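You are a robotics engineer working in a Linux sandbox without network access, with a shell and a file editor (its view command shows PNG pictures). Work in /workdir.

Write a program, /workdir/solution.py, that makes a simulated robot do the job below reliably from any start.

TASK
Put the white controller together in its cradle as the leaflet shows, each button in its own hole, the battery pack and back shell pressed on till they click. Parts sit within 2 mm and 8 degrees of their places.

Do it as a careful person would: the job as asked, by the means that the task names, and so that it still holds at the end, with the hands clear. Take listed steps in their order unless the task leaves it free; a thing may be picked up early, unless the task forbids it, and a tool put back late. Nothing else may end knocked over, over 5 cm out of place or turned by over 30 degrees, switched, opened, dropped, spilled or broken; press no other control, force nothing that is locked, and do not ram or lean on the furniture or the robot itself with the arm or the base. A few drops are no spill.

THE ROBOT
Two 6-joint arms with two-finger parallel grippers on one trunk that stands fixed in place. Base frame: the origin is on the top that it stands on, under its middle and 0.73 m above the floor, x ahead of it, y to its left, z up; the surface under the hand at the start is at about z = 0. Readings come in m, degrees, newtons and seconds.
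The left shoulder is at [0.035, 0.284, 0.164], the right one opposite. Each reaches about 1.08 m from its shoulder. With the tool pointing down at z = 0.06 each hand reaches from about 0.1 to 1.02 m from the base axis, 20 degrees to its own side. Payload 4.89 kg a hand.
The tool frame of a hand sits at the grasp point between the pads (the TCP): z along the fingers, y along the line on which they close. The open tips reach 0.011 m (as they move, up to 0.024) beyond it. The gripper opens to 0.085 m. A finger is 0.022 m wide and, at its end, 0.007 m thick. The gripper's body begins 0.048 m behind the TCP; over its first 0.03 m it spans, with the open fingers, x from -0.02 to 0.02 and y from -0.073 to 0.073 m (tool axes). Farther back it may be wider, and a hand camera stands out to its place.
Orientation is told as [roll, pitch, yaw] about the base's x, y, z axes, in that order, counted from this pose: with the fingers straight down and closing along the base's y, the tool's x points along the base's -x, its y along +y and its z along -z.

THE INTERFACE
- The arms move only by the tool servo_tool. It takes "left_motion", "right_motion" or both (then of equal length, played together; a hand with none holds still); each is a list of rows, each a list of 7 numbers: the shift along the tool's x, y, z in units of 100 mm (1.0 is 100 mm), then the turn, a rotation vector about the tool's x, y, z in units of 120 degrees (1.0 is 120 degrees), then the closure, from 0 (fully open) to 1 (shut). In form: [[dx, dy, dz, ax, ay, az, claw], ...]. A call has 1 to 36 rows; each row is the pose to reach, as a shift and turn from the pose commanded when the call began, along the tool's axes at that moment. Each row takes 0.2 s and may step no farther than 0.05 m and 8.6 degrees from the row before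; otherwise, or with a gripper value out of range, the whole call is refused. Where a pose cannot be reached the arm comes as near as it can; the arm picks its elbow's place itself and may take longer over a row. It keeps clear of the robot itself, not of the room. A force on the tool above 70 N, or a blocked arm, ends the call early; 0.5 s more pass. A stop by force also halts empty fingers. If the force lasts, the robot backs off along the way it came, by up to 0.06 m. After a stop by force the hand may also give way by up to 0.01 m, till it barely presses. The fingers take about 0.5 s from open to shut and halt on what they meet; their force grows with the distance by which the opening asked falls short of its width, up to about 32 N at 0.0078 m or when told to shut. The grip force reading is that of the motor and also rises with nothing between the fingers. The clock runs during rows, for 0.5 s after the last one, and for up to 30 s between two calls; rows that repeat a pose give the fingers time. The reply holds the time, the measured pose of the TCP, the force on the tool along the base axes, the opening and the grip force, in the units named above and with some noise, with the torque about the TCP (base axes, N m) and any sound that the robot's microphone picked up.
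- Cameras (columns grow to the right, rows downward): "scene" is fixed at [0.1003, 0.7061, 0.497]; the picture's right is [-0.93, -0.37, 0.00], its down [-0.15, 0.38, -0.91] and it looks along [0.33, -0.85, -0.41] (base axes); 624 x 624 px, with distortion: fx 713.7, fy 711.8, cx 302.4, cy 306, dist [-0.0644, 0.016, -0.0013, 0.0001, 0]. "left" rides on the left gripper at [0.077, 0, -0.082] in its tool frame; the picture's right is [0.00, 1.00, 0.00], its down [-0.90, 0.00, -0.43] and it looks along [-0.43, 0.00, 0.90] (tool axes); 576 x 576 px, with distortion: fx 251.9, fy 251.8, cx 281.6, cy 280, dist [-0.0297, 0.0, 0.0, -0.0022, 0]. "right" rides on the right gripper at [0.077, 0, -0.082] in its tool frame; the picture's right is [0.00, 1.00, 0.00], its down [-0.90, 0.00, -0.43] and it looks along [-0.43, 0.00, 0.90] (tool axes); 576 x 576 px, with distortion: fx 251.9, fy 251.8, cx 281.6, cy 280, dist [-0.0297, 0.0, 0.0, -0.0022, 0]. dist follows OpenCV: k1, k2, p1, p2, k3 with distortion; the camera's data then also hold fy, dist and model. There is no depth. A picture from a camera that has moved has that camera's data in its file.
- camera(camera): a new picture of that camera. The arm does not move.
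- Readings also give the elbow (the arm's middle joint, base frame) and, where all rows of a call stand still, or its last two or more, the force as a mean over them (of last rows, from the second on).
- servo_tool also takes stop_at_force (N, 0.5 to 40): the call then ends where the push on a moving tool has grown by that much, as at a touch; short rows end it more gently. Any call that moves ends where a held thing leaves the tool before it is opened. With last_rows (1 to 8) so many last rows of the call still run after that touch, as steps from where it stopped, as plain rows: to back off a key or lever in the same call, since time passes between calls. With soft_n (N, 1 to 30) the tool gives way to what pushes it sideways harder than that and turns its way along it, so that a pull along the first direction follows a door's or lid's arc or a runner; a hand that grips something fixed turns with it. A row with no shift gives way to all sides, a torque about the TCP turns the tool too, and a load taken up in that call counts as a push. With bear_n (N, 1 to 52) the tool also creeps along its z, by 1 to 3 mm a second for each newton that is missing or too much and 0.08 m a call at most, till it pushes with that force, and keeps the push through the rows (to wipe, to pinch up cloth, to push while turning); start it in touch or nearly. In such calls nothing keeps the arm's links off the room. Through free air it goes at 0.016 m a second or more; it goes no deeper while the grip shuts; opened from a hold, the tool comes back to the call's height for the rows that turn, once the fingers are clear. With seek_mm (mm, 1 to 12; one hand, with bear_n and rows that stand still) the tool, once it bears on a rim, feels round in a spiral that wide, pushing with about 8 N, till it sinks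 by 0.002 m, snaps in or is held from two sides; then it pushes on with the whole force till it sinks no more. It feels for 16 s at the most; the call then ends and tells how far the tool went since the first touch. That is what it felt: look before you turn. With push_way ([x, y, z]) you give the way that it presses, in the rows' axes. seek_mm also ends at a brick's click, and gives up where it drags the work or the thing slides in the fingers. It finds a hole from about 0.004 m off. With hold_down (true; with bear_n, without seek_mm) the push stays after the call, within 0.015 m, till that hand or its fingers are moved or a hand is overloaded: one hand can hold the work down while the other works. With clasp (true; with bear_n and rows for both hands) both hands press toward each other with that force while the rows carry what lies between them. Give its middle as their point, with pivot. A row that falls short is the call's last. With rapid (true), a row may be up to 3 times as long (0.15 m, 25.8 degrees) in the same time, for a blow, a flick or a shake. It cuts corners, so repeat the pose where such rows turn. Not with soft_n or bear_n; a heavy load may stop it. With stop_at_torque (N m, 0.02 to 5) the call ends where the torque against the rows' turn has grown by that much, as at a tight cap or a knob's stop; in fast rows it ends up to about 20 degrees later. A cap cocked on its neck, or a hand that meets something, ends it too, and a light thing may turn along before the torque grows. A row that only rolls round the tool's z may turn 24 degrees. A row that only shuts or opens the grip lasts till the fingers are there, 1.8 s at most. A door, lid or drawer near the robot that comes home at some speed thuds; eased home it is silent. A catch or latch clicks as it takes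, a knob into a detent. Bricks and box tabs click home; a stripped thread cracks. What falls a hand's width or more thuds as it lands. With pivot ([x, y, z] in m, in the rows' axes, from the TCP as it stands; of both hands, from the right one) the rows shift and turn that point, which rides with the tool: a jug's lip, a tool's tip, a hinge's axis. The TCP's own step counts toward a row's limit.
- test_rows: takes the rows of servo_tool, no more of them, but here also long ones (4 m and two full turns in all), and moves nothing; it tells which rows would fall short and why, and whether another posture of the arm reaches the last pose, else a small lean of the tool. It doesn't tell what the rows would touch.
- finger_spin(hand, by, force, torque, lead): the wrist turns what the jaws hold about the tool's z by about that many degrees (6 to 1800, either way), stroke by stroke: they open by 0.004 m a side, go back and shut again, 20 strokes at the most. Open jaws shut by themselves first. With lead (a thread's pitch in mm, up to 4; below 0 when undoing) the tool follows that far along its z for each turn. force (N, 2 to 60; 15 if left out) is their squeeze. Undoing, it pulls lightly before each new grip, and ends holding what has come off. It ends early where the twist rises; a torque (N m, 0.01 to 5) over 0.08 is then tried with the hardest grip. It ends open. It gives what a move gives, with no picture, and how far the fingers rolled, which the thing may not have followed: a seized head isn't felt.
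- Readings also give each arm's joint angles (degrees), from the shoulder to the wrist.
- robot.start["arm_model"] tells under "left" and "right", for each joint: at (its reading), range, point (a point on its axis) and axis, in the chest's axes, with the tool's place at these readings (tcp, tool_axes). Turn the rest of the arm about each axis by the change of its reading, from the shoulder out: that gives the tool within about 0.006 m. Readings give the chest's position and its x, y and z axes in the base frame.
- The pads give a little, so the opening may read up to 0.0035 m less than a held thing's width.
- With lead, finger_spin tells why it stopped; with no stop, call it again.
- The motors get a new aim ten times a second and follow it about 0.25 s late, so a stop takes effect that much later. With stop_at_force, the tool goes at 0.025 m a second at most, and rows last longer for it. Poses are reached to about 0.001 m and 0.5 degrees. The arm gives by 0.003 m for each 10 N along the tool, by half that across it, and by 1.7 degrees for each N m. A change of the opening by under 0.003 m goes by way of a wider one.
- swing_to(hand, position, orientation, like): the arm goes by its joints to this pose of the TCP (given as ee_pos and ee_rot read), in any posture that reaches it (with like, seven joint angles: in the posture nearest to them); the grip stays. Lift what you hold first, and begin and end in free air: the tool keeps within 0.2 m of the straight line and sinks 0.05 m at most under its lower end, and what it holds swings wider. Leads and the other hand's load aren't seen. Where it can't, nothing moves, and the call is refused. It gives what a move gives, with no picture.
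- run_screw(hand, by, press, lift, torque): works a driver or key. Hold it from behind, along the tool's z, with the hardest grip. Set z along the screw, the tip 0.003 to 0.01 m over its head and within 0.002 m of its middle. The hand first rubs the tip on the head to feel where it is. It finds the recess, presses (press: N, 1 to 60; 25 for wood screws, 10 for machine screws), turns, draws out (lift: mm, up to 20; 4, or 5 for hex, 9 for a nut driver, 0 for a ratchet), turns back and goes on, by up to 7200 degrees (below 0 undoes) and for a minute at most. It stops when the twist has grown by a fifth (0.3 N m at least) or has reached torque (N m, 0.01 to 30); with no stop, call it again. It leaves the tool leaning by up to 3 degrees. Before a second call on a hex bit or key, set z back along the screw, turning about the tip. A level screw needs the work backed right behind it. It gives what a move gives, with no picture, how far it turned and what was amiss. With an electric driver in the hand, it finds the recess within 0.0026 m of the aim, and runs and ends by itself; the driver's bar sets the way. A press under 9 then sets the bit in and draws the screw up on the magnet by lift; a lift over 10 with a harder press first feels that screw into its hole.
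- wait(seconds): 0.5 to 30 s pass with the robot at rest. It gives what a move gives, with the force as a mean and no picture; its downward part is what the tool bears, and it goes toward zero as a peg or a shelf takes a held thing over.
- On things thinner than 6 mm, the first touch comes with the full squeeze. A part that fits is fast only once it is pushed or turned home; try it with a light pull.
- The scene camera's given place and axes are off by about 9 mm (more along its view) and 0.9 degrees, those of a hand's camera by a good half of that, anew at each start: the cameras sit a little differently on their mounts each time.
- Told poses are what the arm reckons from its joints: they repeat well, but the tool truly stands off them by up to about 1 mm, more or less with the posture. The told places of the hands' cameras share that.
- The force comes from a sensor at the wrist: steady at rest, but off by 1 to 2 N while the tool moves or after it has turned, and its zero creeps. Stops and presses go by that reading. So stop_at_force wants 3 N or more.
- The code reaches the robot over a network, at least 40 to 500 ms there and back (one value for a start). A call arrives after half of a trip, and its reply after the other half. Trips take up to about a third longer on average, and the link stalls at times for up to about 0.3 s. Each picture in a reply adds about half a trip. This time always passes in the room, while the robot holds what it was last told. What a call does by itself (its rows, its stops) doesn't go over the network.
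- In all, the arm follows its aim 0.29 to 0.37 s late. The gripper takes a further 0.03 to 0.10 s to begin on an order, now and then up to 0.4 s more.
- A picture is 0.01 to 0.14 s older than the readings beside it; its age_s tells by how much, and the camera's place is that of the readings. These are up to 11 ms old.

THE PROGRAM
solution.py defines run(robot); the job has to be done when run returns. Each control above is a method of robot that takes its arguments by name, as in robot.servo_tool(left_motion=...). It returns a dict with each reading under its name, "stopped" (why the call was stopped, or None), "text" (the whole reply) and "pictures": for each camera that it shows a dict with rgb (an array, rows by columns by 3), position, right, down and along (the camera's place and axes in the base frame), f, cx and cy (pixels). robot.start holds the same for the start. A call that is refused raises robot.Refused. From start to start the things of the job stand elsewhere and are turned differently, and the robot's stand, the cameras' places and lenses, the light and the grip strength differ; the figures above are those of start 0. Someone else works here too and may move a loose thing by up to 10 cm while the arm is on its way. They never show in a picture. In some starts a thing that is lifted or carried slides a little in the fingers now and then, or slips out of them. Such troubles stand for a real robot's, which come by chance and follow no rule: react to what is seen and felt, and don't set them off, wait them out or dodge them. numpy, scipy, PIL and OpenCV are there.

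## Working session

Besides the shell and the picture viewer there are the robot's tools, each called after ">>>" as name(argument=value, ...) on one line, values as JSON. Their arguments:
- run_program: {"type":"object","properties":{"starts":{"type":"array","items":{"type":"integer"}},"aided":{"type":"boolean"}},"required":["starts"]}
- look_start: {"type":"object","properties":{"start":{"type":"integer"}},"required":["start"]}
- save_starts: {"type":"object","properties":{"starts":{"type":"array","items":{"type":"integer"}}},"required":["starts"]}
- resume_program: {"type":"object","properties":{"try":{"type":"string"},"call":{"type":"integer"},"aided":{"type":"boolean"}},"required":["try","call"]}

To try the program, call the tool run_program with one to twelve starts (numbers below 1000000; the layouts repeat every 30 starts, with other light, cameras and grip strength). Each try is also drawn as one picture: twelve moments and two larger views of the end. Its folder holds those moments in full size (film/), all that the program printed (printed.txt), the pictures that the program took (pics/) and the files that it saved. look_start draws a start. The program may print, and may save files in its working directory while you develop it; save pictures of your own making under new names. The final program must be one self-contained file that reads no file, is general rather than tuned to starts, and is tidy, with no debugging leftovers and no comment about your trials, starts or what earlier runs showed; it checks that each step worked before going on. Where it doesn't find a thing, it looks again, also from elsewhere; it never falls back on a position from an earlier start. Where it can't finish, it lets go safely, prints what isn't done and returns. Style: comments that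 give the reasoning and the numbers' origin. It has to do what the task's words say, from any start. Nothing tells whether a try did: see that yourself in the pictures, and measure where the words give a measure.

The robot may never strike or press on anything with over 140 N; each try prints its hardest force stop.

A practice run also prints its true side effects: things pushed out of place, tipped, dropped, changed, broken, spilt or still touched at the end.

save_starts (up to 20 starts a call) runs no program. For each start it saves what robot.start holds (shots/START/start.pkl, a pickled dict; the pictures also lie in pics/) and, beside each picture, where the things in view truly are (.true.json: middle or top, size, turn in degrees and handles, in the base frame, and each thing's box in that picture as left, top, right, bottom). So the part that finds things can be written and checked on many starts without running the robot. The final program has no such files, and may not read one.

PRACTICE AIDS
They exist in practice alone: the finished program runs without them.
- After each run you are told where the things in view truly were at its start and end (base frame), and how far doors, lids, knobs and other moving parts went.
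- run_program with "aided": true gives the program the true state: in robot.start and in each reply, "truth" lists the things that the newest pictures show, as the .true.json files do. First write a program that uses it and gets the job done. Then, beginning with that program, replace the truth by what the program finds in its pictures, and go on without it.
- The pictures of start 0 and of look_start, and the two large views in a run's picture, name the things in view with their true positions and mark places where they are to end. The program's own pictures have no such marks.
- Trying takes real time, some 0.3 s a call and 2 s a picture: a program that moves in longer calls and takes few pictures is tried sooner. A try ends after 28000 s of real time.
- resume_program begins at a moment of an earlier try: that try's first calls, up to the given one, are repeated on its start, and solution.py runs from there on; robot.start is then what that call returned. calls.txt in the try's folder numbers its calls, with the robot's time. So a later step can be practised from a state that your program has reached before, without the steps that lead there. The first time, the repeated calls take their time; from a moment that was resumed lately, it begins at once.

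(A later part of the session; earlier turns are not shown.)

```bash
cd /workdir; cat src/m8_plan.py; cat src/m6_fit.py
```

```text
# ------------------------------------------------------------------------ planning

@dataclass
class Stance:
    """Where a hand stands to take or to let go a part, and how wide its fingers may open there."""

    cost: float
    arm: Arm = None
    tool: np.ndarray = None
    opening: float = 0.0
    width: float = 0.0


@dataclass
class Site:
    """Poses of a part that are all as good, what stands round them, and how the hand may meet it there."""

    poses: np.ndarray
    relief: Relief
    lean: float = 56.0
    drop: float = 0.0  # how far above them it may be let go
    seat: int = None
    tried: tuple = ()  # (arm, tool pose) that are better not used again


class Planner:
    """Chooses grips, and places to put parts."""

    # From roomy to tight: the gap beside an open finger, the margin round it, and what that costs.
    FITS = ((6.0, 2.0, 0.0), (3.5, 1.0, 0.8), (2.0, 0.5, 2.5))
    # A part sits in the fingers up to 1.5 mm from where it was planned. Then the hand may stand
    # higher by as much, and the fingers may open less and graze a neighbour.
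    LEEWAY, GRAZING = 1.5, (1.2, -1.0, 5.0)
    AWKWARD = 11.0  # rather than take a part at this cost, it is first moved to a free place

    def __init__(self, rig):
        self.arms, self.space = rig.arms, rig.space

    def stances(self, arm, grip, site, limit=np.inf, leeway=0.0):
        """The best stance at a site for each of a grip's tool poses; it may be higher by the leeway."""
        best = [Stance(np.inf)] * len(grip.tools)
        first = site.poses @ grip.tools[0]
        lean = arccos(-first[:, 2, 2])
        costs = (lean / 18) ** 1.5 + 8 * abs(first[:, 2, 1])
        for each, tool in site.tried[-3:]:
            costs += (each is arm) * (0.5 + 1.5 * (angle_between(first, tool) < 25))
        if site.drop:  # a hand's camera on the other arm's side keeps that arm from looking on
            costs += np.maximum(0, first[:, 1, 0] * arm.mirror[1, 1]) + 0.5 * arm.foreign(site.poses[0, :3, 3])
        ks = np.flatnonzero((lean < site.lean + 4 * leeway) & (costs < limit))
        ks = ks[self.space.usable(arm, first[ks])]
        ks = ks[self.space.slack(arm, shift(z=Space.CLEAR) @ first[ks]) > 5]  # the hand comes and goes from above
        costs[ks] += 0.3 * arm.effort(first[ks])
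        if leeway:  # it was just measured in the hand; turning away would call for measuring again
            costs += 0.5 * (angle_between(first, arm.pose) > 10)
        for k in ks[np.argsort(costs[ks])]:
            tools = site.poses[k] @ grip.tools
            for gap, margin, price in (*self.FITS, self.GRAZING) if leeway else self.FITS:
                js = np.flatnonzero([stance.cost > costs[k] + price for stance in best])
                shut, wide = gripper(round(grip.width)), gripper(round(grip.width + 2 * gap))
                raised = np.zeros(len(tools))
                for points, aside, under in ((wide.fingers.corners, margin, 0.7), (wide.finger_points, margin, 0.7),
                                             (shut.finger_points, margin, 0.7), (wide.body_points, 6.0, 3.0)):
                    raised[js] = np.maximum(raised[js], under - site.relief.room(tools[js], points, aside))
                    js = js[raised[js] <= site.drop + leeway]
                for j in js:
                    cost = costs[k] + price + 0.8 * raised[j]
                    if cost < best[j].cost:
                        best[j] = Stance(cost, arm, shift(z=raised[j]) @ tools[j], grip.width + 2 * gap, grip.width)
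        return best

    @staticmethod
    def free_places(part, relief):
        """On each half of the work board, a new place to stand a part with room for the hand round it."""
        radius, height = part.kind.solid.radius, relief.height[::8, ::8] * Relief.STEP
        xy = np.stack(np.indices(height.shape), -1) * 8 * Relief.CELL + Relief.LOW
        inside = np.minimum(xy - BOARD.corners[0, :2], BOARD.corners[-1, :2] - xy).min(-1)
        room = cv2.distanceTransform((height < BOARD_TOP + 0.1).astype(np.uint8), cv2.DIST_L2, 5) * 8 * Relief.CELL
        for side in (1, -1):
            merit = np.minimum(room - radius, 35) - 0.1 * norm(xy - (0, 190 * side), axis=-1)
            merit[(inside < min(radius + 15, 70)) | (room < radius) | (xy[..., 1] * side < 100)] = -np.inf
            merit -= 30 * (norm(xy - part.last_seen[:2], axis=-1) < 40)
            if merit.max() > -np.inf:
                yield xy.reshape(-1, 2)[merit.argmax()]

    def turnable(self, poses):
        """Of a lying part's poses, those in which a hand can lean to the side of its top, to stand it up next."""
        good = poses[:, 2, 2] > 0.9
        for arm, half in product(self.arms, (0, 180)) if not good.all() else ():
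            hand = turn("y", 50) @ turn("z", half) @ TOOL_DOWN @ shift(z=-tip_reach(0))
            good |= self.space.usable(arm, np.array(
                [shift(*T[:3, 3]) @ turn("z", np.degrees(np.arctan2(T[1, 2], T[0, 2]))) @ hand for T in poses]))
        return poses[good] if good.any() else poses

    def sites(self, part, pose, relief, due):
        """Yields where to take a part, as lists of sites: to a seat, else upright onto the board, else any way."""
        kind = part.kind
        if due:
            filled = [other.seat for other in self.space.parts if other.kind is kind and other is not part]
            yield [Site(T @ kind.alike, relief, 26.0, kind.drop, k) for k, T in enumerate(kind.seats) if k not in filled]
        places = list(self.free_places(part, relief))
        rests = [(kind.all_round(tilt, side, 30), 2.0 if tilt else 1.0) for tilt, side in [(0, 0), *kind.rests] if tilt <= 90]
        # A part that has slid deep into the fingers can only be let fall for the last mm, as it is.
        as_it_is = np.array([turn("z", yaw) @ shift(*-pose[:3, 3]) @ pose for yaw in range(0, 360, 30)])
        for turned, drop in [*rests, (as_it_is, 20.0)]:
            turned = ((turned @ shift(*-kind.solid.middle))[:, None] @ kind.alike).reshape(-1, 4, 4)
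            height = BOARD_TOP - placed(turned[0], kind.solid.corners)[:, 2].min()
            yield [Site(self.turnable(shift(*place, height) @ turned), relief, drop=drop) for place in places]

    def plan(self, part, due):
        """How to take a part so that it can be put where it is best wanted; None if there is no room for the fingers."""
        if self.space.covered(part) and part.setbacks < 3:
            return None
        relief = self.space.relief(part)
        here, awkward = Site(part.pose @ part.kind.alike, relief, tried=part.tried), []
        if not any(take.arm for arm, grip in product(self.arms, part.kind.grips) for take in self.stances(arm, grip, here)):
            return None
        for sites in self.sites(part, part.pose, relief, due):
            take = self.best_take(part, here, sites)
            if take.cost < self.AWKWARD:
                return take
            awkward.append(take)
        return next((take for take in awkward if take.arm), None)

    def best_take(self, part, here, sites):
        """The stance for the cheapest of all ways to take a part and put it at one of the sites."""
        least, choice = np.inf, Stance(np.inf)
        for arm, grip in product(sorted(self.arms, key=lambda arm: arm.foreign(part.middle)),
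                                 sorted(part.kind.grips, key=lambda grip: grip.tools[0, 2, 2])):
            limit = least - arm.foreign(part.middle) - grip.costs[0]
            takes = self.stances(arm, grip, here, limit)
            limit -= min(take.cost for take in takes) if np.isfinite(limit) else 0
            for site in sites if any(take.arm for take in takes) else ():
                for take, put, cost in zip(takes, self.stances(arm, grip, site, limit), grip.costs):
                    if (total := take.cost + put.cost + cost + arm.foreign(part.middle)) < least:
                        least, choice = total, replace(take, cost=take.cost + cost)
                        trace_plan(choice, put, cost, site)
        return choice

    def neighbours(self, part):
        """The loose parts that may be in the way of the fingers, the nearest first."""
        gaps = {other: other.kind.solid.distance(placed(inv(other.pose) @ part.pose, part.kind.skin)).min()
                for other in self.space.parts if other is not part and other.pose is not None and other.seat is None}
        return sorted((other for other in gaps if gaps[other] < 25), key=gaps.get)

    def drags(self, part, relief):
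        """Motions that would help a part: into a seat if it is nearly there, or else to where it has more room."""
        kind = part.kind
        for seat in kind.seats:
            distance, angle = kind.apart(part.pose, seat)
            if distance < 6 and angle < 25:
                # The turn that lays its x axis along the seat's, in the nearest of the ways that are alike.
                period = 360 / kind.turns
                yaw = period / 2 - (np.degrees(np.arctan2(part.pose[1, 0], part.pose[0, 0])) + period / 2) % period
                return [twist(np.r_[kind.middle(seat) - part.middle, 0, 0, yaw], part.middle)]
        ways = np.array([point_of(turn("z", yaw), (1, 0, 0)) for yaw in range(0, 360, 30)])
        around = np.vstack([(kind.solid.radius + gap) * ways for gap in (-3, 1, 5, 9, 13)]) + part.middle

        def crowding(way):
            rooms = relief.room(np.array([shift(*far * way) @ part.pose for far in (0, 3, 6, 9)]), kind.skin, -0.5)
            return np.clip(relief.under(around + 12 * way, 2.0) - part.middle[2] + 4, 0, 8).mean() + rooms[0] - rooms.mean()

        return [shift(*14 * way) for way in sorted(ways, key=crowding)[:5]]

    def nudge(self, part):
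        """How to draw a part along with the shut fingers on its top: a stance and a motion, or None."""
        relief, own, hand = self.space.relief(part), Relief([(part.kind.solid, part.pose)]), gripper(0)
        choices = spread((165, 12), (24, 3), (12, 7), (9, 7))
        tools = np.array([shift(*part.middle) @ turn("z", yaw) @ shift(x, y) @ turn("y", lean) @ TOOL_DOWN
                          @ shift(z=-tip_reach(0)) for yaw, lean, x, y in choices])
        tools[:, 2, 3] -= own.room(tools, hand.finger_points, 0.0)
        # The fingers must bear well inside its outline, where it is high and level.
        bear = (own.room(tools, hand.finger_points, -1.5) < 0.6) & (point_of(tools, (0, 0, tip_reach(0)))[:, 2] > part.middle[2])
        tools, costs = tools[bear], abs(choices[bear]) @ (0, 0.05, 0.1, 0.1)
        for motion, arm in product(self.drags(part, relief), sorted(self.arms, key=lambda arm: arm.foreign(part.middle))):
            room = np.min([relief.room(T @ tools, points, margin) for T in (np.eye(4), *line(np.eye(4), motion, 7.0))
                           for points, margin in ((hand.finger_points, 1.0), (hand.body_points, 6.0))], 0)
            if len(ks := np.flatnonzero((room > 1.0) & self.space.usable(arm, tools))):
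                k = ks[np.argmin(costs[ks] - 0.5 * room[ks].clip(0, 3) + 0.3 * arm.effort(tools[ks]))]
                return Stance(costs[k], arm, tools[k]), motion
        return None

    def best_put(self, arm, sites):
        grip = Grip(arm.gap, inv(arm.load.in_hand)[None], [0.0])
        return min(((self.stances(arm, grip, site, leeway=self.LEEWAY)[0], site) for site in sites),
                   key=lambda pair: pair[0].cost, default=(Stance(np.inf), None))


# ---------------------------------------------------- fitting shapes to pictures

def seen_edges(view, solid, T, screens):
    """A solid's visible edges: points, pixels, outward normals, and which are outline rather than crease."""
    at, along, n1, n2 = solid.edges
    eye = point_of(inv(T), view.eye)
    front1, front2 = (((eye - at) * n).sum(1) > 0 for n in (n1, n2))
    keep = (front1 != front2) | (front1 & ((n1 * n2).sum(1) < 0.8))
    at, along, out = at[keep], along[keep], unit(n1 + n2)[keep]
    keep = ~solid.hides(eye, at + 0.03 * out, 0.0) & view.shows(placed(T, at + 0.3 * out), screens)
    at, along, out = at[keep], along[keep], out[keep]
    across = unit(np.cross(along, at - eye))
    beside = at + 0.3 * across * np.sign((across * out).sum(1, keepdims=True))
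    outline = ~solid.hides(eye, eye + 4 * (beside - eye), 0.0)
    points = placed(T, at)
    return (points, *view.normals(points, along @ T[:3, :3].T, out @ T[:3, :3].T), outline)


def springs(shifts=7.0, tilts=22.0, yaw=22.0):
    """The stiffness that lets a fit stray from its start by about so many mm and degrees."""
    return np.diag(np.array([shifts, shifts, shifts, tilts, tilts, yaw], float) ** -2)


class Fit:
    """A pose, how well its edges match (0.3 by chance, 0.5 to 1 if right), and their information."""

    def __init__(self, pose, score=0.0, information=np.zeros((6, 6))):
        self.pose, self.score, self.information = pose, score, information

    @property
    def doubt(self):
        """How many mm the place may be off, in the direction in which it is least sure."""
        return np.sqrt(np.linalg.eigvalsh(inv(self.information[:3, :3] + 1e-4 * np.eye(3)))[-1])


class Matcher:
    """Finds one kind of part in some views."""

    # Shade and glints change brightness, so a change of colour counts for more.
    CONTRAST = np.array([[0.33, 0.33, 0.33], [1.2, -1.2, 0], [0.6, 0.6, -1.2]], np.float32)

    def __init__(self, kind, views, screens=()):
        self.kind, self.solid, self.views, self.screens = kind, kind.solid, views, screens
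        self.evidence = []  # from -1 (backdrop) to 1 (the part's colour); 0 where it may be either or is hidden
        for view in views:
            own, other = np.max([view.likeness(tone) for tone in kind.colours], 0), view.backdrop
            self.evidence.append((own - other + 0.2 * (1 - own) * (1 - other)) * ~view.behind_hands)

    def _edges(self, T, reach):
        """For the edge points of all views: how their pixels move with the pose, and the steps found across them."""
        rows = []
        for view, evidence in zip(self.views, self.evidence):
            points, pixels, normals, outline = seen_edges(view, self.solid, T, self.screens)
            if len(points):
                change, offsets = steps_across(view.rgb, pixels, normals, reach)
                inside, outside = (sample(evidence, pixels[:, None] + normals[:, None] * (offsets + side)[:, None])
                                   for side in (-2.5, 2.5))
                suits = np.where(outline[:, None], np.clip(0.3 + 0.45 * inside - 0.25 * outside, 0.05, 1), 0.5)
                strength = np.tanh(norm(change @ self.CONTRAST.T, axis=-1) / 40)
                moves = pixel_moves(view.slopes(points, normals), points - point_of(T, self.solid.middle))
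                rows.append((moves, strength, suits, outline))
        return rows and (offsets, *(np.concatenate(column) for column in zip(*rows)))

    def refine(self, T, reaches, stiffness=springs()):
        """Lays the part's edges on those in the pictures, searching so many pixels in each round."""
        start, fit = T @ shift(*self.solid.middle), Fit(T)
        for reach in reaches:
            if not (edges := self._edges(T, reach)):
                return Fit(T)
            offsets, moves, strength, suits, outline = edges
            offset, peak = best_step(strength, offsets, reach, suits)
            weights = np.tanh(peak * 8) * (0.5 + 0.5 * outline)
            now = T @ shift(*self.solid.middle)
            step, information = solve_edges(moves, offset, weights, reach / 2, stiffness, difference(start, now))
            T = twist(step, now[:3, 3]) @ T
            # Creases are often faint, so they only add what they score above chance.
            matched = weights * np.exp(-(offset / 0.9) ** 2) - 0.1 * ~outline
            fit = Fit(T, matched.sum() / (outline.sum() + 5), information)
        return fit

    def shuffle(self, T, steps):
        """The pose after that of the steps (shift and turn about its middle) which meets most edges."""
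        if not (edges := self._edges(T, 30)):
            return T
        offsets, moves, strength, suits, outline = edges
        met = cv2.blur(np.tanh(strength * suits * 4) * (0.4 + 0.6 * outline[:, None]), (5, 1))
        columns = np.clip(np.rint((steps @ moves.T - offsets[0]) * 2).astype(int), 0, len(offsets) - 1)
        return twist(steps[met[np.arange(len(met)), columns].sum(1).argmax()], point_of(T, self.solid.middle)) @ T

    def agreement(self, T):
        """From 0 to 1, how far the part's colours are there where this pose puts it."""
        points = placed(T, self.kind.skin[::3])
        pixels = [view.project(points)[view.shows(points, self.screens)].astype(int) for view in self.views]
        shares = [sum(view.likeness(tone)[p[:, 1], p[:, 0]].sum() for view, p in zip(self.views, pixels)) / share
                  for tone, share in self.kind.colours.items()]
        return np.minimum(1.0, np.divide(shares, 1 + sum(map(len, pixels)))).prod() ** (1 / len(shares))

    def overlay(self, groups, near, reach):
        """For each group of orientations, poses near a place, in the order in which they cover the evidence."""
        cell, half = self.solid.radius / 16, 21
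        size = half + int(1.8 * reach / cell) + 1
        steps = np.arange(-reach, reach + 0.01, min(cell, 3.0))
        grid = np.stack(np.meshgrid(steps, steps, steps), -1).reshape(-1, 3) + near
        patches, likely = [], 0
        for view, evidence in zip(self.views, self.evidence):
            # Each picture is laid on a plane square to its sight line, so that all have one scale.
            sight = view.eye - near
            axes = levelled(unit(sight))[:2, :3]
            pixels = view.project(np.stack(np.mgrid[-size:size + 1, -size:size + 1], -1) * cell @ axes + near)
            patch = sample(evidence, pixels) * ((pixels > 0) & (pixels < view.size)).all(-1)

            def flat(points, sight=sight, axes=axes):
                return (points - near) @ axes.T / (1 - (points - near) @ sight / (sight @ sight))[..., None] / cell

            cells = np.clip(np.rint(flat(grid)).astype(int) + size - half, 0, 2 * (size - half))
            likely = likely + cv2.GaussianBlur(patch, (0, 0), 6)[tuple((cells + half).T)]
            patches.append((patch, flat, cells))
        keep = np.argsort(-likely)[:4000]

        def covered(R):
            T, score = shift(*grid[keep[0]]) @ R @ shift(*-self.solid.middle), 0
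            for patch, flat, cells in patches:
                corners = flat(placed(T, self.solid.corners)) - flat(grid[keep[0]]) + half
                pattern = np.zeros((2 * half + 1,) * 2, np.float32)
                for piece in np.split(np.rint(corners[:, ::-1] * 16).astype(np.int32), self.solid.splits):
                    cv2.fillConvexPoly(pattern, cv2.convexHull(piece), 1.0, shift=4)
                score = score + cv2.matchTemplate(patch, pattern, cv2.TM_CCORR)[tuple(cells[keep].T)]
            return Fit(shift(*grid[keep[score.argmax()]] - grid[keep[0]]) @ T, score.max())

        return [best_first(map(covered, group)) for group in groups]

    def settle(self, T, tilts, rough=True):
        """Refines a pose, free to tilt by so much; of a rough one, first the place."""
        if self.kind.large and tilts > 1:  # a small error of tilt takes its ends far off
            T = self.refine(T, (30, 30, 20, 14, 10, 7, 5), springs(20.0, tilts)).pose
        elif rough:
            far = self.solid.radius / 3
            T = self.shuffle(T, spread((far, 9), (far, 9), (min(far, 8), 5), 0, 0, (8, 5)))
            T = self.refine(T, (5, 4), springs(tilts=min(tilts, 3.0), yaw=6.0)).pose
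        return self.refine(T, (4, 3, 2.5, 2), springs(tilts=tilts))

    def lying(self, near, reach, relief, guesses=(), thorough=False):
        """Fits of a part that lies near a place, any way up; the most likely first."""
        kind, level = self.kind, 0.03
        groups = self.overlay(kind.resting + (kind.tumbled if thorough else kind.leaning), near, reach)
        resting = best_first(self.settle(group[0].pose, level) for group in groups[:len(kind.resting)])
        leaning = best_first(group[0] for group in groups[len(kind.resting):])[:14 if thorough else 6 if kind.large else 3]
        leaning = best_first(self.settle(T, 22.0) for T in [*guesses, *(fit.pose for fit in [resting[0], *leaning])])
        # Turned over or round, a part looks much the same, so the best fits' twins are tried too.
        for fits, tilts in ((resting, level), (leaning, 22.0)):
            fits += [self.settle(T, tilts, rough=False) for T in [fits[0].pose, *kind.twins_of(fits[0].pose)]]
        for fit in leaning:
            fit.score -= 0.03  # what a free tilt gains from noise alone
        seats = self.empty_seats()
        for fit in resting + leaning:
            if all(kind.apart(fit.pose, seat)[0] > kind.entry for seat in seats):  # the relief has no holes
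                sunk, afloat = (relief.room(fit.pose[None], kind.skin, margin)[0] for margin in (-2.0, 2.0))
                fit.score -= 0.02 * np.clip(max(-sunk, afloat) - 2, 0, 12)
        # In or over a seat too little of it shows for the overlay.
        fits = resting + leaning + [fit for seat in seats if norm(kind.middle(seat) - near) < reach + kind.entry
                                    for fit in self.seated(seat, (0, 0.4, 0.8))]
        for fit in fits:  # edges without its colours are some other thing's
            fit.score -= max(0.0, 0.6 - 3 * self.agreement(fit.pose))
        return best_first(fits)

    def empty_seats(self):
        """The seats that the part could have fallen into, its own or not."""
        return [seat for step in STEPS for kind in step if kind.solid is self.solid for seat in kind.seats
                if not any(solid is self.solid and kind.apart(T, seat)[0] < 3 for solid, T, _ in self.screens)]

    def seated(self, seat, shares=(0,)):
        """Fits of a part square in a seat, and free to tilt at some shares of the way out; the most likely first."""
        reaches, yaw = (5, 4, 3, 2.5, 2), 0.1 if self.kind is CROSS_PAD else 4.0  # the cross is hidden there
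        square = self.refine(seat, reaches, springs(0.1, 0.03, yaw))
        square.score += 0.04
        return best_first([square, *(self.refine(shift(z=self.kind.entry * share) @ seat, reaches, springs(3.0, 4.0, yaw))
                                     for share in shares)])


def best_first(fits):
    return sorted(fits, key=lambda fit: -fit.score)


def backdrop(view, space):
    """From 0 to 1, how well each pixel's colour is explained by what is fixed there."""
    board, leaflet = view.cover(BOARD_TILES, np.eye(4)), space.leaflet
    shell = (view.cover(SHELL_FLOOR, np.eye(4)) + view.cover(SHELL_WALLS, np.eye(4))) > 0
    bare = sum(view.cover(solid, T) for solid, T in space.bodies() if solid is CIRCUIT) == 0
    paper = view.cover(LEAFLET, leaflet) * grown(view.cover(SHEET, leaflet), 40) + view.cover(SHEET, leaflet)
    neutral = view.likeness(NEUTRAL) * grown((shell + view.cover(HOLDERS, np.eye(4))) * bare + paper, 2)
    if (plastic := shell & (neutral > 0.5) & ~view.behind_hands).any():
        # Against the shell's plastic, the cross pad is bluer by 0.1 and a stick is darker by 1.3.
        hue, saturation, level = view.tones
        blueness = saturation * (np.sin(np.radians(hue)) - np.cos(np.radians(hue)))
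        neutral[shell & ((blueness > np.median(blueness[plastic]) + 0.05) | (level < np.median(level[plastic]) - 0.75))] = 0
    return np.max([view.likeness(WOOD) * grown(1 - board, 4), view.likeness(FELT) * grown(board, 4), neutral], 0)


def find_leaflet(views):
    """The leaflet's pose: it stands beyond the work board and faces it; its sheet is white and the table is not."""
    def on_sheet(ys, zs):
        return np.array([(0.53 * z, y, z) for y in ys for z in zs])

    def whiteness(poses, points):
        at = placed(poses, points)
        votes = [sample(white, view.project(at)) for view, white in zip(views, whites)]
        return np.sum(votes, 0).sum(1)

    whites = []
    for view in views:
        white = (view.likeness(WHITE) - view.likeness(WOOD) - view.likeness(FELT)) * ~view.behind_hands
        whites.append(np.pad(white[1:-1, 1:-1], 1))
    best, across, up = np.array([205.0, 0.0, 0.0]), np.arange(-200, 201, 10), np.arange(5, 100, 6)
    for span, band in (((36, 200, 8), 12), ((9, 20, 2), 4), ((3, 5, 0.6), 2)):
        grid = best + spread(*zip(span, (9, 21, 7)))
        poses = np.array([shift(x, y) @ turn("z", yaw) for x, y, yaw in grid])
        inside, outside = (np.vstack([part for d in (side * band / 3, side * band) for part in (
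            on_sheet((d - 210, 210 - d), up), on_sheet(across, [d]) if d > 0 else box([d], across, [0]))])
            for side in (1, -1))
        best = grid[(whiteness(poses, inside) - whiteness(poses, outside)).argmax()]
    return shift(*best[:2]) @ turn("z", best[2]) @ shift(-2.3)  # the card's dark edge lies before the white


class Chart:
    """Several views laid together on the bench, to spot colours in."""

    CELL = 2.5

    def __init__(self, views, relief):
        x, y = np.meshgrid(np.arange(-300, 340, self.CELL), np.arange(-540, 540, self.CELL), indexing="ij")
        self.points = np.stack([x, y, 0 * x], -1)
        self.points[..., 2] = np.minimum(relief.under(self.points, -4.0), RIM) + 9  # about a part's middle
        self.open = relief.under(self.points, -4.0) < 60
        self.views, self.pixels, self.weights = views, [], []
        for view in views:
            pixels = view.project(self.points).astype(np.float32)
            sight = view.eye - self.points
            clear = sample(np.pad(~view.behind_hands[1:-1, 1:-1], 1).astype(np.float32), pixels)
            self.pixels.append(pixels)
            self.weights.append(np.float32(clear * (250 * sight[..., 2] / (sight ** 2).sum(-1)) ** 3))  # near and steep

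    def spots(self, kind, free, known):
        """Yields free places where a patch of the part's size and colours stands out, other than at the known poses."""
        fresh = [~grown(sum((view.cover(kind.solid, T) for T in known), view.behind_hands), 2) for view in self.views]
        size = (np.prod(np.ptp(kind.solid.corners, axis=0)[:2])) ** 0.5 / self.CELL
        strength = 1.0
        for tone, share in kind.colours.items():
            telling = tone is not STEEL  # steel looks like the shell, so it need not stand out
            seen = sum(w * sample(view.likeness(tone) * (1 - telling * view.backdrop) * mask, pixels)
                       for view, pixels, w, mask in zip(self.views, self.pixels, self.weights, fresh))
            seen /= sum(self.weights) + 0.02
            patch, around = (cv2.GaussianBlur(seen, (0, 0), factor * size) for factor in (0.3, 0.9))
            strength = np.minimum(strength, (patch - 1.2 * telling * around) / share)
        strength = strength * self.open * free
        while strength.max() > 0.06:
            cell = np.unravel_index(strength.argmax(), strength.shape)
            yield self.points[cell]
            strength[norm(self.points[..., :2] - self.points[cell][:2], axis=-1) < size * self.CELL] = 0

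    def best_views(self, place):
        cell = tuple(np.rint((place - self.points[0, 0])[:2] / self.CELL).astype(int))
        weights = np.array([weight[cell] for weight in self.weights])
        return [self.views[k] for k in np.argsort(-weights)[:3] if weights[k] >= 0.02 * weights.max()]
```

```bash
cd /workdir; cat src/m5_kinds.py; cat src/m1_shapes.py
```

```text
# ------------------------------------------------------------------------- parts

def colour(hues=(-190, 190), saturations=(0.25, 9), levels=(-9, 9)):
    return hues, saturations, levels


# The limits lie midway between the materials' measured tones.
WOOD, FELT, NEUTRAL = colour((-75, -35), (0.17, 0.62)), colour((-166, -135), (0.25, 0.58)), colour(saturations=(-1, 0.2))
PINK, PURPLE, BLUE, TEAL = colour((-25, 35)), colour((35, 82)), colour((92, 166)), colour((168, 196))
ORANGE, YELLOW, BRASS = colour((-71, -25), (0.6, 9)), colour((-100, -71), (0.5, 9)), colour((-122, -66), (0.58, 9))
GREEN = colour((-160, -130), (0.55, 9))
BLACK, GREY, STEEL, WHITE = (colour(saturations=(-1, most), levels=levels) for most, levels in
                             ((0.19, (-9, -0.7)), (0.17, (-1.5, 0.05)), (0.22, (-0.9, 9)), (0.14, (-0.6, 9))))


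def levelled(up):
    """The least turn that makes a direction point up."""
    axis = np.cross(up, (0, 0, 1)) if abs(up[2]) < 1 - 1e-9 else np.array([1.0, 0, 0])
    return twist(np.r_[0, 0, 0, unit(axis) * arccos(up[2])])


def spread(*axes):
    """All combinations of values along some axes, each given as (span to either side, count) or as 0."""
    return np.array(list(product(*(np.linspace(-axis[0], *axis) if axis else [0.0] for axis in axes))))


def pinch(axis, middle, size):
    """Two opposite faces that the pads can take, as the box between them; a round piece's faces are lines."""
    R = {"x": turn("z", 90), "y": np.eye(4), "z": turn("x", 90)}[axis]
    return shift(*middle) @ R, abs(np.array(size) @ R[:3, :3])


class Grip:
    """One pinch, taken from one direction: tool poses in the part's frame, deeper or more aside, and their costs."""

    def __init__(self, width, tools, costs):
        self.width, self.tools, self.costs = width, tools, costs


def within_pad(points, width):
    """How far points of the tool frame lie inside the pads' outline, whose corners are rounded by 4 mm."""
    out = np.stack([abs(points[..., 0]) - 7, points[..., 2] - tip_reach(width) + 4], -1)
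    return 4 - norm(np.maximum(out, 0), axis=-1) - np.minimum(out.max(-1), 0)


@dataclass(eq=False)
class Kind:
    """A sort of part."""

    name: str
    solid: Solid
    colours: dict  # each with the share of the part's picture that it takes up
    pinches: list
    seats: list
    entry: float  # how far above its seat it meets its guides
    drop: float  # from how far above its seat the guides take it home
    turns: int = 1  # in how many turns about its z it is the same
    axis: int = None  # the axis about which it is round
    rests: tuple = ()  # (tilt, side) of each way in which it lies on a flat top, besides upright
    sides: tuple = ()  # to which sides it may lean on an edge
    tilts: tuple = (25, 55, 110, 150)  # and by about which angles
    twins: tuple = ()  # rotation vectors after which it looks much the same
    presses: tuple = ()  # points on its top on which it is pressed till it clicks

    def all_round(self, tilt, side, step=15):
        span = 360 if tilt % 180 else 360 // self.turns
        return np.array([turn("z", yaw) @ turn("y", tilt) @ turn("z", side) for yaw in range(0, span, step)])

    @cached_property
    def resting(self):
        return [self.all_round(*rest) for rest in [(0, 0), *self.rests]]

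    @cached_property
    def leaning(self):
        return [self.all_round(tilt, side) for tilt in self.tilts for side in self.sides]

    @cached_property
    def tumbled(self):
        """Like `leaning` but closer together, for a part that has fallen among other things."""
        sides = range(0, 360 // self.turns, 30) if self.axis is None else (0,)
        return [self.all_round(tilt, side) for tilt in range(10, 60 if self.large else 180, 20) for side in sides]

    @cached_property
    def alike(self):
        return np.array([turn("z", 360 * k / self.turns) for k in range(self.turns)])

    @cached_property
    def skin(self):
        return self.solid.skin(np.clip(self.solid.radius / 12, 1.5, 4.0))

    @property
    def large(self):
        return self.solid.radius > 40

    def middle(self, T):
        return point_of(T, self.solid.middle)

    def twins_of(self, T):
        return [T @ twist(np.r_[0.0, 0, 0, twin], self.solid.middle) for twin in self.twins]

    def apart(self, A, B):
        """The distance and the angle between two poses, as far as its shape tells them apart."""
        if self.axis is None:
            angle = angle_between(A @ self.alike, B).min()
        else:
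            angle = arccos((A @ self.alike)[:, :3, self.axis] @ B[:3, self.axis]).min()
        return norm(self.middle(A) - self.middle(B)), angle

    def unspun(self, T, like):
        """A round part's pose, spun about its axis to be like another: pictures don't show that spin."""
        spin = np.zeros(6)
        if self.axis is not None:
            spin[3 + self.axis] = difference(like, T)[3:] @ T[:3, self.axis]
        return T @ twist(spin, self.solid.middle)

    @cached_property
    def grips(self):
        grips = []
        for (frame, (wide, width, high)), swing, half in product(self.pinches, range(0, 360, 15), (0, 180)):
            offsets = spread((16, 9), 0, (6, 13))
            tools = frame @ turn("y", swing) @ turn("z", half) @ shift(z=-tip_reach(width))
            tools = np.array([tools @ shift(*offset) for offset in offsets])
            faces = placed(inv(tools) @ frame, spread((wide / 2, 9), 0, (high / 2, 9)))
            hold = within_pad(faces, width).max(1)
            skin = placed(inv(tools), self.skin)
            fouled = ((abs(skin[..., 1]) > width / 2 + 0.6) & (within_pad(skin, width) > -0.7)).any(1)
            costs = 1.2 * np.maximum(0, 5.5 - hold) ** 1.5 + 0.05 * hold + 0.1 * abs(offsets[:, 0])
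            good = [k for k in np.argsort(costs) if hold[k] > 2.9 and not fouled[k]]  # the tips are rounded
            if good:
                grips.append(Grip(width, tools[good], costs[good]))
        return grips


OVER = ((180, 0, 0), (0, 180, 0), (0, 0, 180))
BUTTONS = [Kind(name + " button", BUTTON, {tone: 0.8},
                [pinch("y", (0, 0, 13.6), (0, 12.4, 8)), pinch("y", (0, 0, 5.4), (0, 9.7, 8)),
                 pinch("z", (0, 0, 8.8), (4, 4, 17.6))],
                [shift(*hole, 26.5)], entry=9.5, drop=5.5, turns=24, axis=2,
                rests=((90, 0), (81, 0), (180, 0)), sides=(0,), twins=OVER[:1])
           for (name, hole), tone in zip(BUTTON_HOLES.items(), (TEAL, PINK, PURPLE, ORANGE))]
THUMB_STICK = Kind("thumb stick", STICK, {BLACK: 0.9},
                   [pinch("y", (0, 0, 23.8), (0, 11, 8.6)), pinch("y", (0, 0, 2.6), (0, 17, 2.8)),
                    pinch("z", (0, 0, 14.05), (7, 7, 28.1))],
                   [shift(*hole, 16.3) for hole in STICK_HOLES], entry=18, drop=7, turns=24, axis=2,
                   rests=((77, 0), (129, 0), (180, 0)), sides=(0,))
CROSS_PAD = Kind("cross pad", CROSS, {GREY: 0.9},
                 [(turn("z", yaw) @ frame, size) for frame, size in [pinch("y", (0, 0, 13.8), (0, 12, 8.3))]
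                  for yaw in (0, 22.5, 45, 67.5)]
                 + [pinch("y", (0, 0, 4.7), (8, 23.4, 7.3)), pinch("z", (0, 0, 9), (7, 7, 18))],
                 [shift(*CROSS_HOLE, 26.7)], entry=8.5, drop=4, turns=4,
                 rests=((66, 0), (64, 45), (180, 0)), sides=(0, 45), twins=[(0, 0, a) for a in range(15, 90, 15)])
SHOULDER_KEY = Kind("shoulder key", KEY, {BLUE: 0.8},
                    [pinch("x", (3.25, 0, 6.9), (8.9, 29, 11.5)), pinch("z", (3.2, 0, 6.35), (7, 27, 12.7)),
                     pinch("y", (0, 0, 6.7), (2.4, 35, 12)), pinch("y", (4.5, 0, 6.9), (6.5, 29, 11.5))],
                    [shift(41.3, y, FLOOR) for y in (48, -48)], entry=14, drop=5,
                    rests=((90, 0), (90, 180), (180, 0)), sides=range(0, 360, 60), twins=OVER)
RUMBLE_MOTOR = Kind("rumble motor", MOTOR, {BRASS: 0.3, STEEL: 0.45},
                    [pinch("y", (0, 0, 9), (18, 18, 0)), pinch("x", (0, 0, 9), (27, 10, 10))],
                    [shift(-47, y, FLOOR) for y in (56, -56)], entry=8, drop=4.5, turns=2, axis=0,
                    rests=((90, 0),), sides=(0,))
CIRCUIT_BOARD = Kind("circuit board", CIRCUIT, {GREEN: 0.6},
                     [pinch("x", (19, 0, 6.3), (13, 14, 9.4))],  # taken the other way it would droop
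                     [shift(6, 0, 45.5)], entry=7, drop=2, sides=range(0, 360, 60), tilts=(18,), twins=OVER[2:])
BATTERY_PACK = Kind("battery pack", BATTERY, {YELLOW: 0.8},
                    [pinch(axis, (0, 0, 5), (30, 46, 10)) for axis in "xy"],
                    [shift(0, 0, 47.5)], entry=3.5, drop=1, turns=2,
                    rests=((90, 0), (180, 0)), sides=range(0, 180, 45), twins=OVER[:1],
                    presses=((0, 0, 10), (0, 12, 10), (0, -12, 10)))
BACK_SHELL = Kind("back shell", BACK, {WHITE: 0.9},
                  [pinch(axis, (-1, 0, 17.8), (40, 56, 6.8)) for axis in "xy"],
                  [shift(0, 0, RIM)], entry=5.5, drop=2, sides=range(0, 360, 60), tilts=(18,), twins=OVER[2:],
                  presses=((-5, 0, 23.7), (-7, 58, 14.4), (-7, -58, 14.4), (34, 0, 14.4)))
# Steps 2 to 7 of the leaflet; step 1, the front shell in the cradle, is done.
STEPS = [BUTTONS, [THUMB_STICK, CROSS_PAD], [SHOULDER_KEY, RUMBLE_MOTOR], [CIRCUIT_BOARD], [BATTERY_PACK], [BACK_SHELL]]


# ------------------------------------------------------------------------ shapes
# Sizes of the kit, measured in calibrated close pictures. A part's own frame has
# its origin underneath it, and its axes are the work frame's when it is seated.

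BOARD_TOP = 14.0
FLOOR = 32.5  # inside the front shell
RIM = 46.3
WALL = 2.1
HALF_OUTLINE = [(45.1, 70), (35.1, 78.1), (-57, 78.1), (-68.1, 70.1), (-72.1, 56),
                (-68.1, 42), (-59, 34.9), (-37, 31.9), (-29.1, 25.9)]
OUTLINE = np.array(HALF_OUTLINE + [(x, -y) for x, y in HALF_OUTLINE[::-1]])
KEY_GAP = (33, 63)  # the far wall is open between these distances from the middle
# Step 2 of the leaflet tells which button goes where. This order leaves the fingers the most room.
BUTTON_HOLES = {"teal": (11, 59), "pink": (-2, 46), "purple": (11, 33), "orange": (24, 46)}
STICK_HOLES = [(-12, 20), (-12, -20)]
CROSS_HOLE = (11, -46)


def chamfered(xs, ys, top, chamfer):
    """A box with a lead-in round its underside."""
    inward = np.array([chamfer, -chamfer])
    return np.vstack([box(xs, ys, (chamfer, top)), box(xs + inward, ys + inward, [0])])


def along_x(piece, height):
    return placed(shift(z=height) @ turn("y", 90), piece)


def wall_runs():
    """Start and end of each straight run of the shell's wall, anticlockwise."""
    far, (inner, outer) = OUTLINE[0, 0], KEY_GAP
    runs = list(zip(OUTLINE[:-1], OUTLINE[1:]))
    runs += [((far, a), (far, b)) for a, b in ((-70, -outer), (-inner, inner), (outer, 70))]
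    return np.array(runs)


def inward(a, b):
    return unit(np.array([a[1] - b[1], b[0] - a[0]]))


def shell_slab(zs):
    """The controller's outline, filled: the body and the two handles."""
    body = HALF_OUTLINE[:2] + [(-29.1, 78.1)]
    handle = [(-37, 78.1)] + HALF_OUTLINE[2:8]
    neck = [(-29.1, 78.1), (-37, 78.1)] + HALF_OUTLINE[7:]
    return [np.vstack(both_sides(prism(body, zs))), *both_sides(prism(handle, zs), prism(neck, zs))]


SHELL_WALLS = Solid(
    *[prism([a, b, a + WALL * inward(a, b), b + WALL * inward(a, b)], (30, RIM)) for a, b in wall_runs()],
    box((41.4, 43), (-12, 12), (FLOOR, 51.5)),  # tabs that guide the back shell
    box((-27, -25.4), (-5, 5), (FLOOR, 51.5)),
    *both_sides(box((-18, 4), (74.2, 76), (FLOOR, 51.5)),
                lathe((FLOOR, 3.5), (45, 3.5), at=(26, 16), sides=8),  # the board's posts and pins
                lathe((45, 1.8), (52, 1.8), at=(26, 16), sides=8),
                lathe((FLOOR, 3.2), (45, 3.2), at=(-16, 60), sides=8)))
SHELL_FLOOR = Solid(*shell_slab((30, FLOOR)))
SHELL_RIBS = Solid(
    *[lathe((FLOOR, 7.2), (36, 7.2), at=hole, sides=12) for hole in BUTTON_HOLES.values()],
    *both_sides(box((37.6, 39.6), (36, 60), (FLOOR, 38.4)),  # behind a shoulder key
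                box((-55, -39), (44.5, 46.5), (FLOOR, 41)),  # round a motor
                box((-55, -39), (65.5, 67.5), (FLOOR, 41)),
                box((-33, -31), (51, 61), (FLOOR, 40.5)),
                box((-63, -61), (51, 61), (FLOOR, 40.5))))

BOARD = Solid(box((-115, 165), (-320, 320), (0, BOARD_TOP)))
BOARD_TILES = Solid(*[box((x, x + 70), (y, y + 80), (BOARD_TOP - 1, BOARD_TOP))  # small, as the lens bends long edges
                      for x in range(-115, 165, 70) for y in range(-320, 320, 80)])
# What is fixed on the work board, all of it black: the cradle and the parts' holders.
HOLDERS = Solid(
    box((45.5, 53), (-20, 20), (BOARD_TOP, 37)),
    box((-37, -29.5), (-18, 18), (BOARD_TOP, 37)),
    *both_sides(box((-53, -28), (78.5, 86), (BOARD_TOP, 37)), box((-60, -36), (28, 74), (BOARD_TOP, 30))),
    *[lathe((BOARD_TOP, 9.3), (19, 9.3), at=(-60, y), sides=12) for y in (135, 172.5, 210, 247.5)],
    *[lathe((BOARD_TOP, 12.5), (19, 12.5), at=(0, y), sides=12) for y in (140, 195)],
    *[box((63, 97), (y - 12.5, y + 12.5), (BOARD_TOP, 20)) for y in (142.5, 197.5)],
    box((95, 139), (-58, 58), (BOARD_TOP, 23)))
FIXED = (BOARD, HOLDERS, SHELL_FLOOR, SHELL_RIBS, SHELL_WALLS)
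# An A3 sheet that leans back on a stand; the origin is the middle of its lower edge.
LEAFLET = Solid(np.vstack([box((0, 193), (-210, 210), [0]), box([140], (-210, 210), [265])]))
SHEET = Solid(*[box((0, 3), (y, y + 35), (0, 265)) @ [[1, 0, 0], [0, 1, 0], [0.53, 0, 1]] for y in range(-210, 210, 35)])

BUTTON = Solid(lathe((0, 3.5), (1.4, 4.85), (9.5, 4.85)), lathe((9.5, 6.2), (17.6, 6.2)))
STICK = Solid(lathe((0, 7.4), (1.2, 8.5), (4, 8.5)), lathe((4, 4), (9.6, 4)),
              lathe((9.6, 4.5), (14, 9.1), (18.1, 9.1)), lathe((18.1, 12.5), (19.5, 12.5)),
              lathe((19.5, 5.5), (28.1, 5.5)))
CROSS = Solid(chamfered((-11.7, 11.7), (-4, 4), 8.4, 1.1), chamfered((-4, 4), (-11.7, 11.7), 8.4, 1.1),
              lathe((8.4, 14.9), (9.7, 14.9)), lathe((9.7, 6), (18, 6)))
KEY = Solid(chamfered((-1.2, 1.2), (-17.5, 17.5), 12.7, 0.8), chamfered((1.2, 7.7), (-14.5, 14.5), 12.7, 1.2))
MOTOR = Solid(along_x(lathe((-9.1, 9), (9.1, 9)), 9), along_x(lathe((-13.5, 7.2), (13.5, 7.2)), 9))
CIRCUIT = Solid(box((-26, 26), (-66, 66), (0, 1.6)), box((12.5, 25.5), (-7, 7), (1.6, 11)),
                *both_sides(box((-23, -21), (17.5, 24), (1.6, 5)), box((11, 13), (17.5, 24), (1.6, 5)),  # clips
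                            box((-21, -15), (23.7, 25.7), (1.6, 5)), box((5, 11), (23.7, 25.7), (1.6, 5)),
                            lathe((1.6, 2.1), (1.75, 2.1), at=(20, 16), sides=8)))  # holes, as marks
BATTERY = Solid(box((-15, 15), (-23, 23), (0, 10)), *both_sides(box((-13, 13), (16.5, 19.5), (10, 10.15))))
BACK = Solid(*shell_slab((0, 14.4)), chamfered((-21, 19), (-28, 28), 9.3, 2.5) * (1, 1, -1) + (0, 0, 23.7))


def over_shell(points):
    return SHELL_FLOOR.distance(points * (1, 1, 0) + (0, 0, FLOOR - 1)) < 0


def tip_reach(gap):
    """How far the finger tips reach beyond the TCP: they swing on a 57 mm link."""
    return np.sqrt(57.0 ** 2 - (gap / 2 - 5.9) ** 2) - 32.7


class Gripper:
    """The hand's shape in the tool frame, at one opening."""

    def __init__(self, gap):
        y, tip = gap / 2, tip_reach(gap)
        pad = np.vstack([box((-11, 11), (y, y + 7), (tip - 37.5, tip - 2)), box((-9, 9), (y, y + 7), [tip])])
        back = box((-8, 8), (y + 7, y + 13), (tip - 40, tip - 6))
        links = np.vstack([box((-16, 16), (y, y + 31), [tip - 38]), box((-20, 20), (y, y + 34), [tip - 55]),
                           box((-20, 20), (8, 73), [-78]), box((-20, 20), [73], [-52])])
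        palm = np.vstack([box((-20, 20), (-22, 22), [-48]), lathe((-72, 38), (-142, 38), sides=12)])
        camera = [box((64, 103), (-15, 15), (-128, -75)), box((30, 64), (-15, 15), (-135, -115))]
        self.fingers = Solid(*both_sides(pad, back))
        self.body = Solid(*both_sides(links), palm, *camera)
        self.in_sight = Solid(*both_sides(pad, back, links), palm)

    @cached_property
    def finger_points(self):
        return self.fingers.skin(2.5)

    @cached_property
    def body_points(self):
        return self.body.skin(11.0)


@lru_cache(maxsize=None)
def gripper(gap):
    return Gripper(gap)
```

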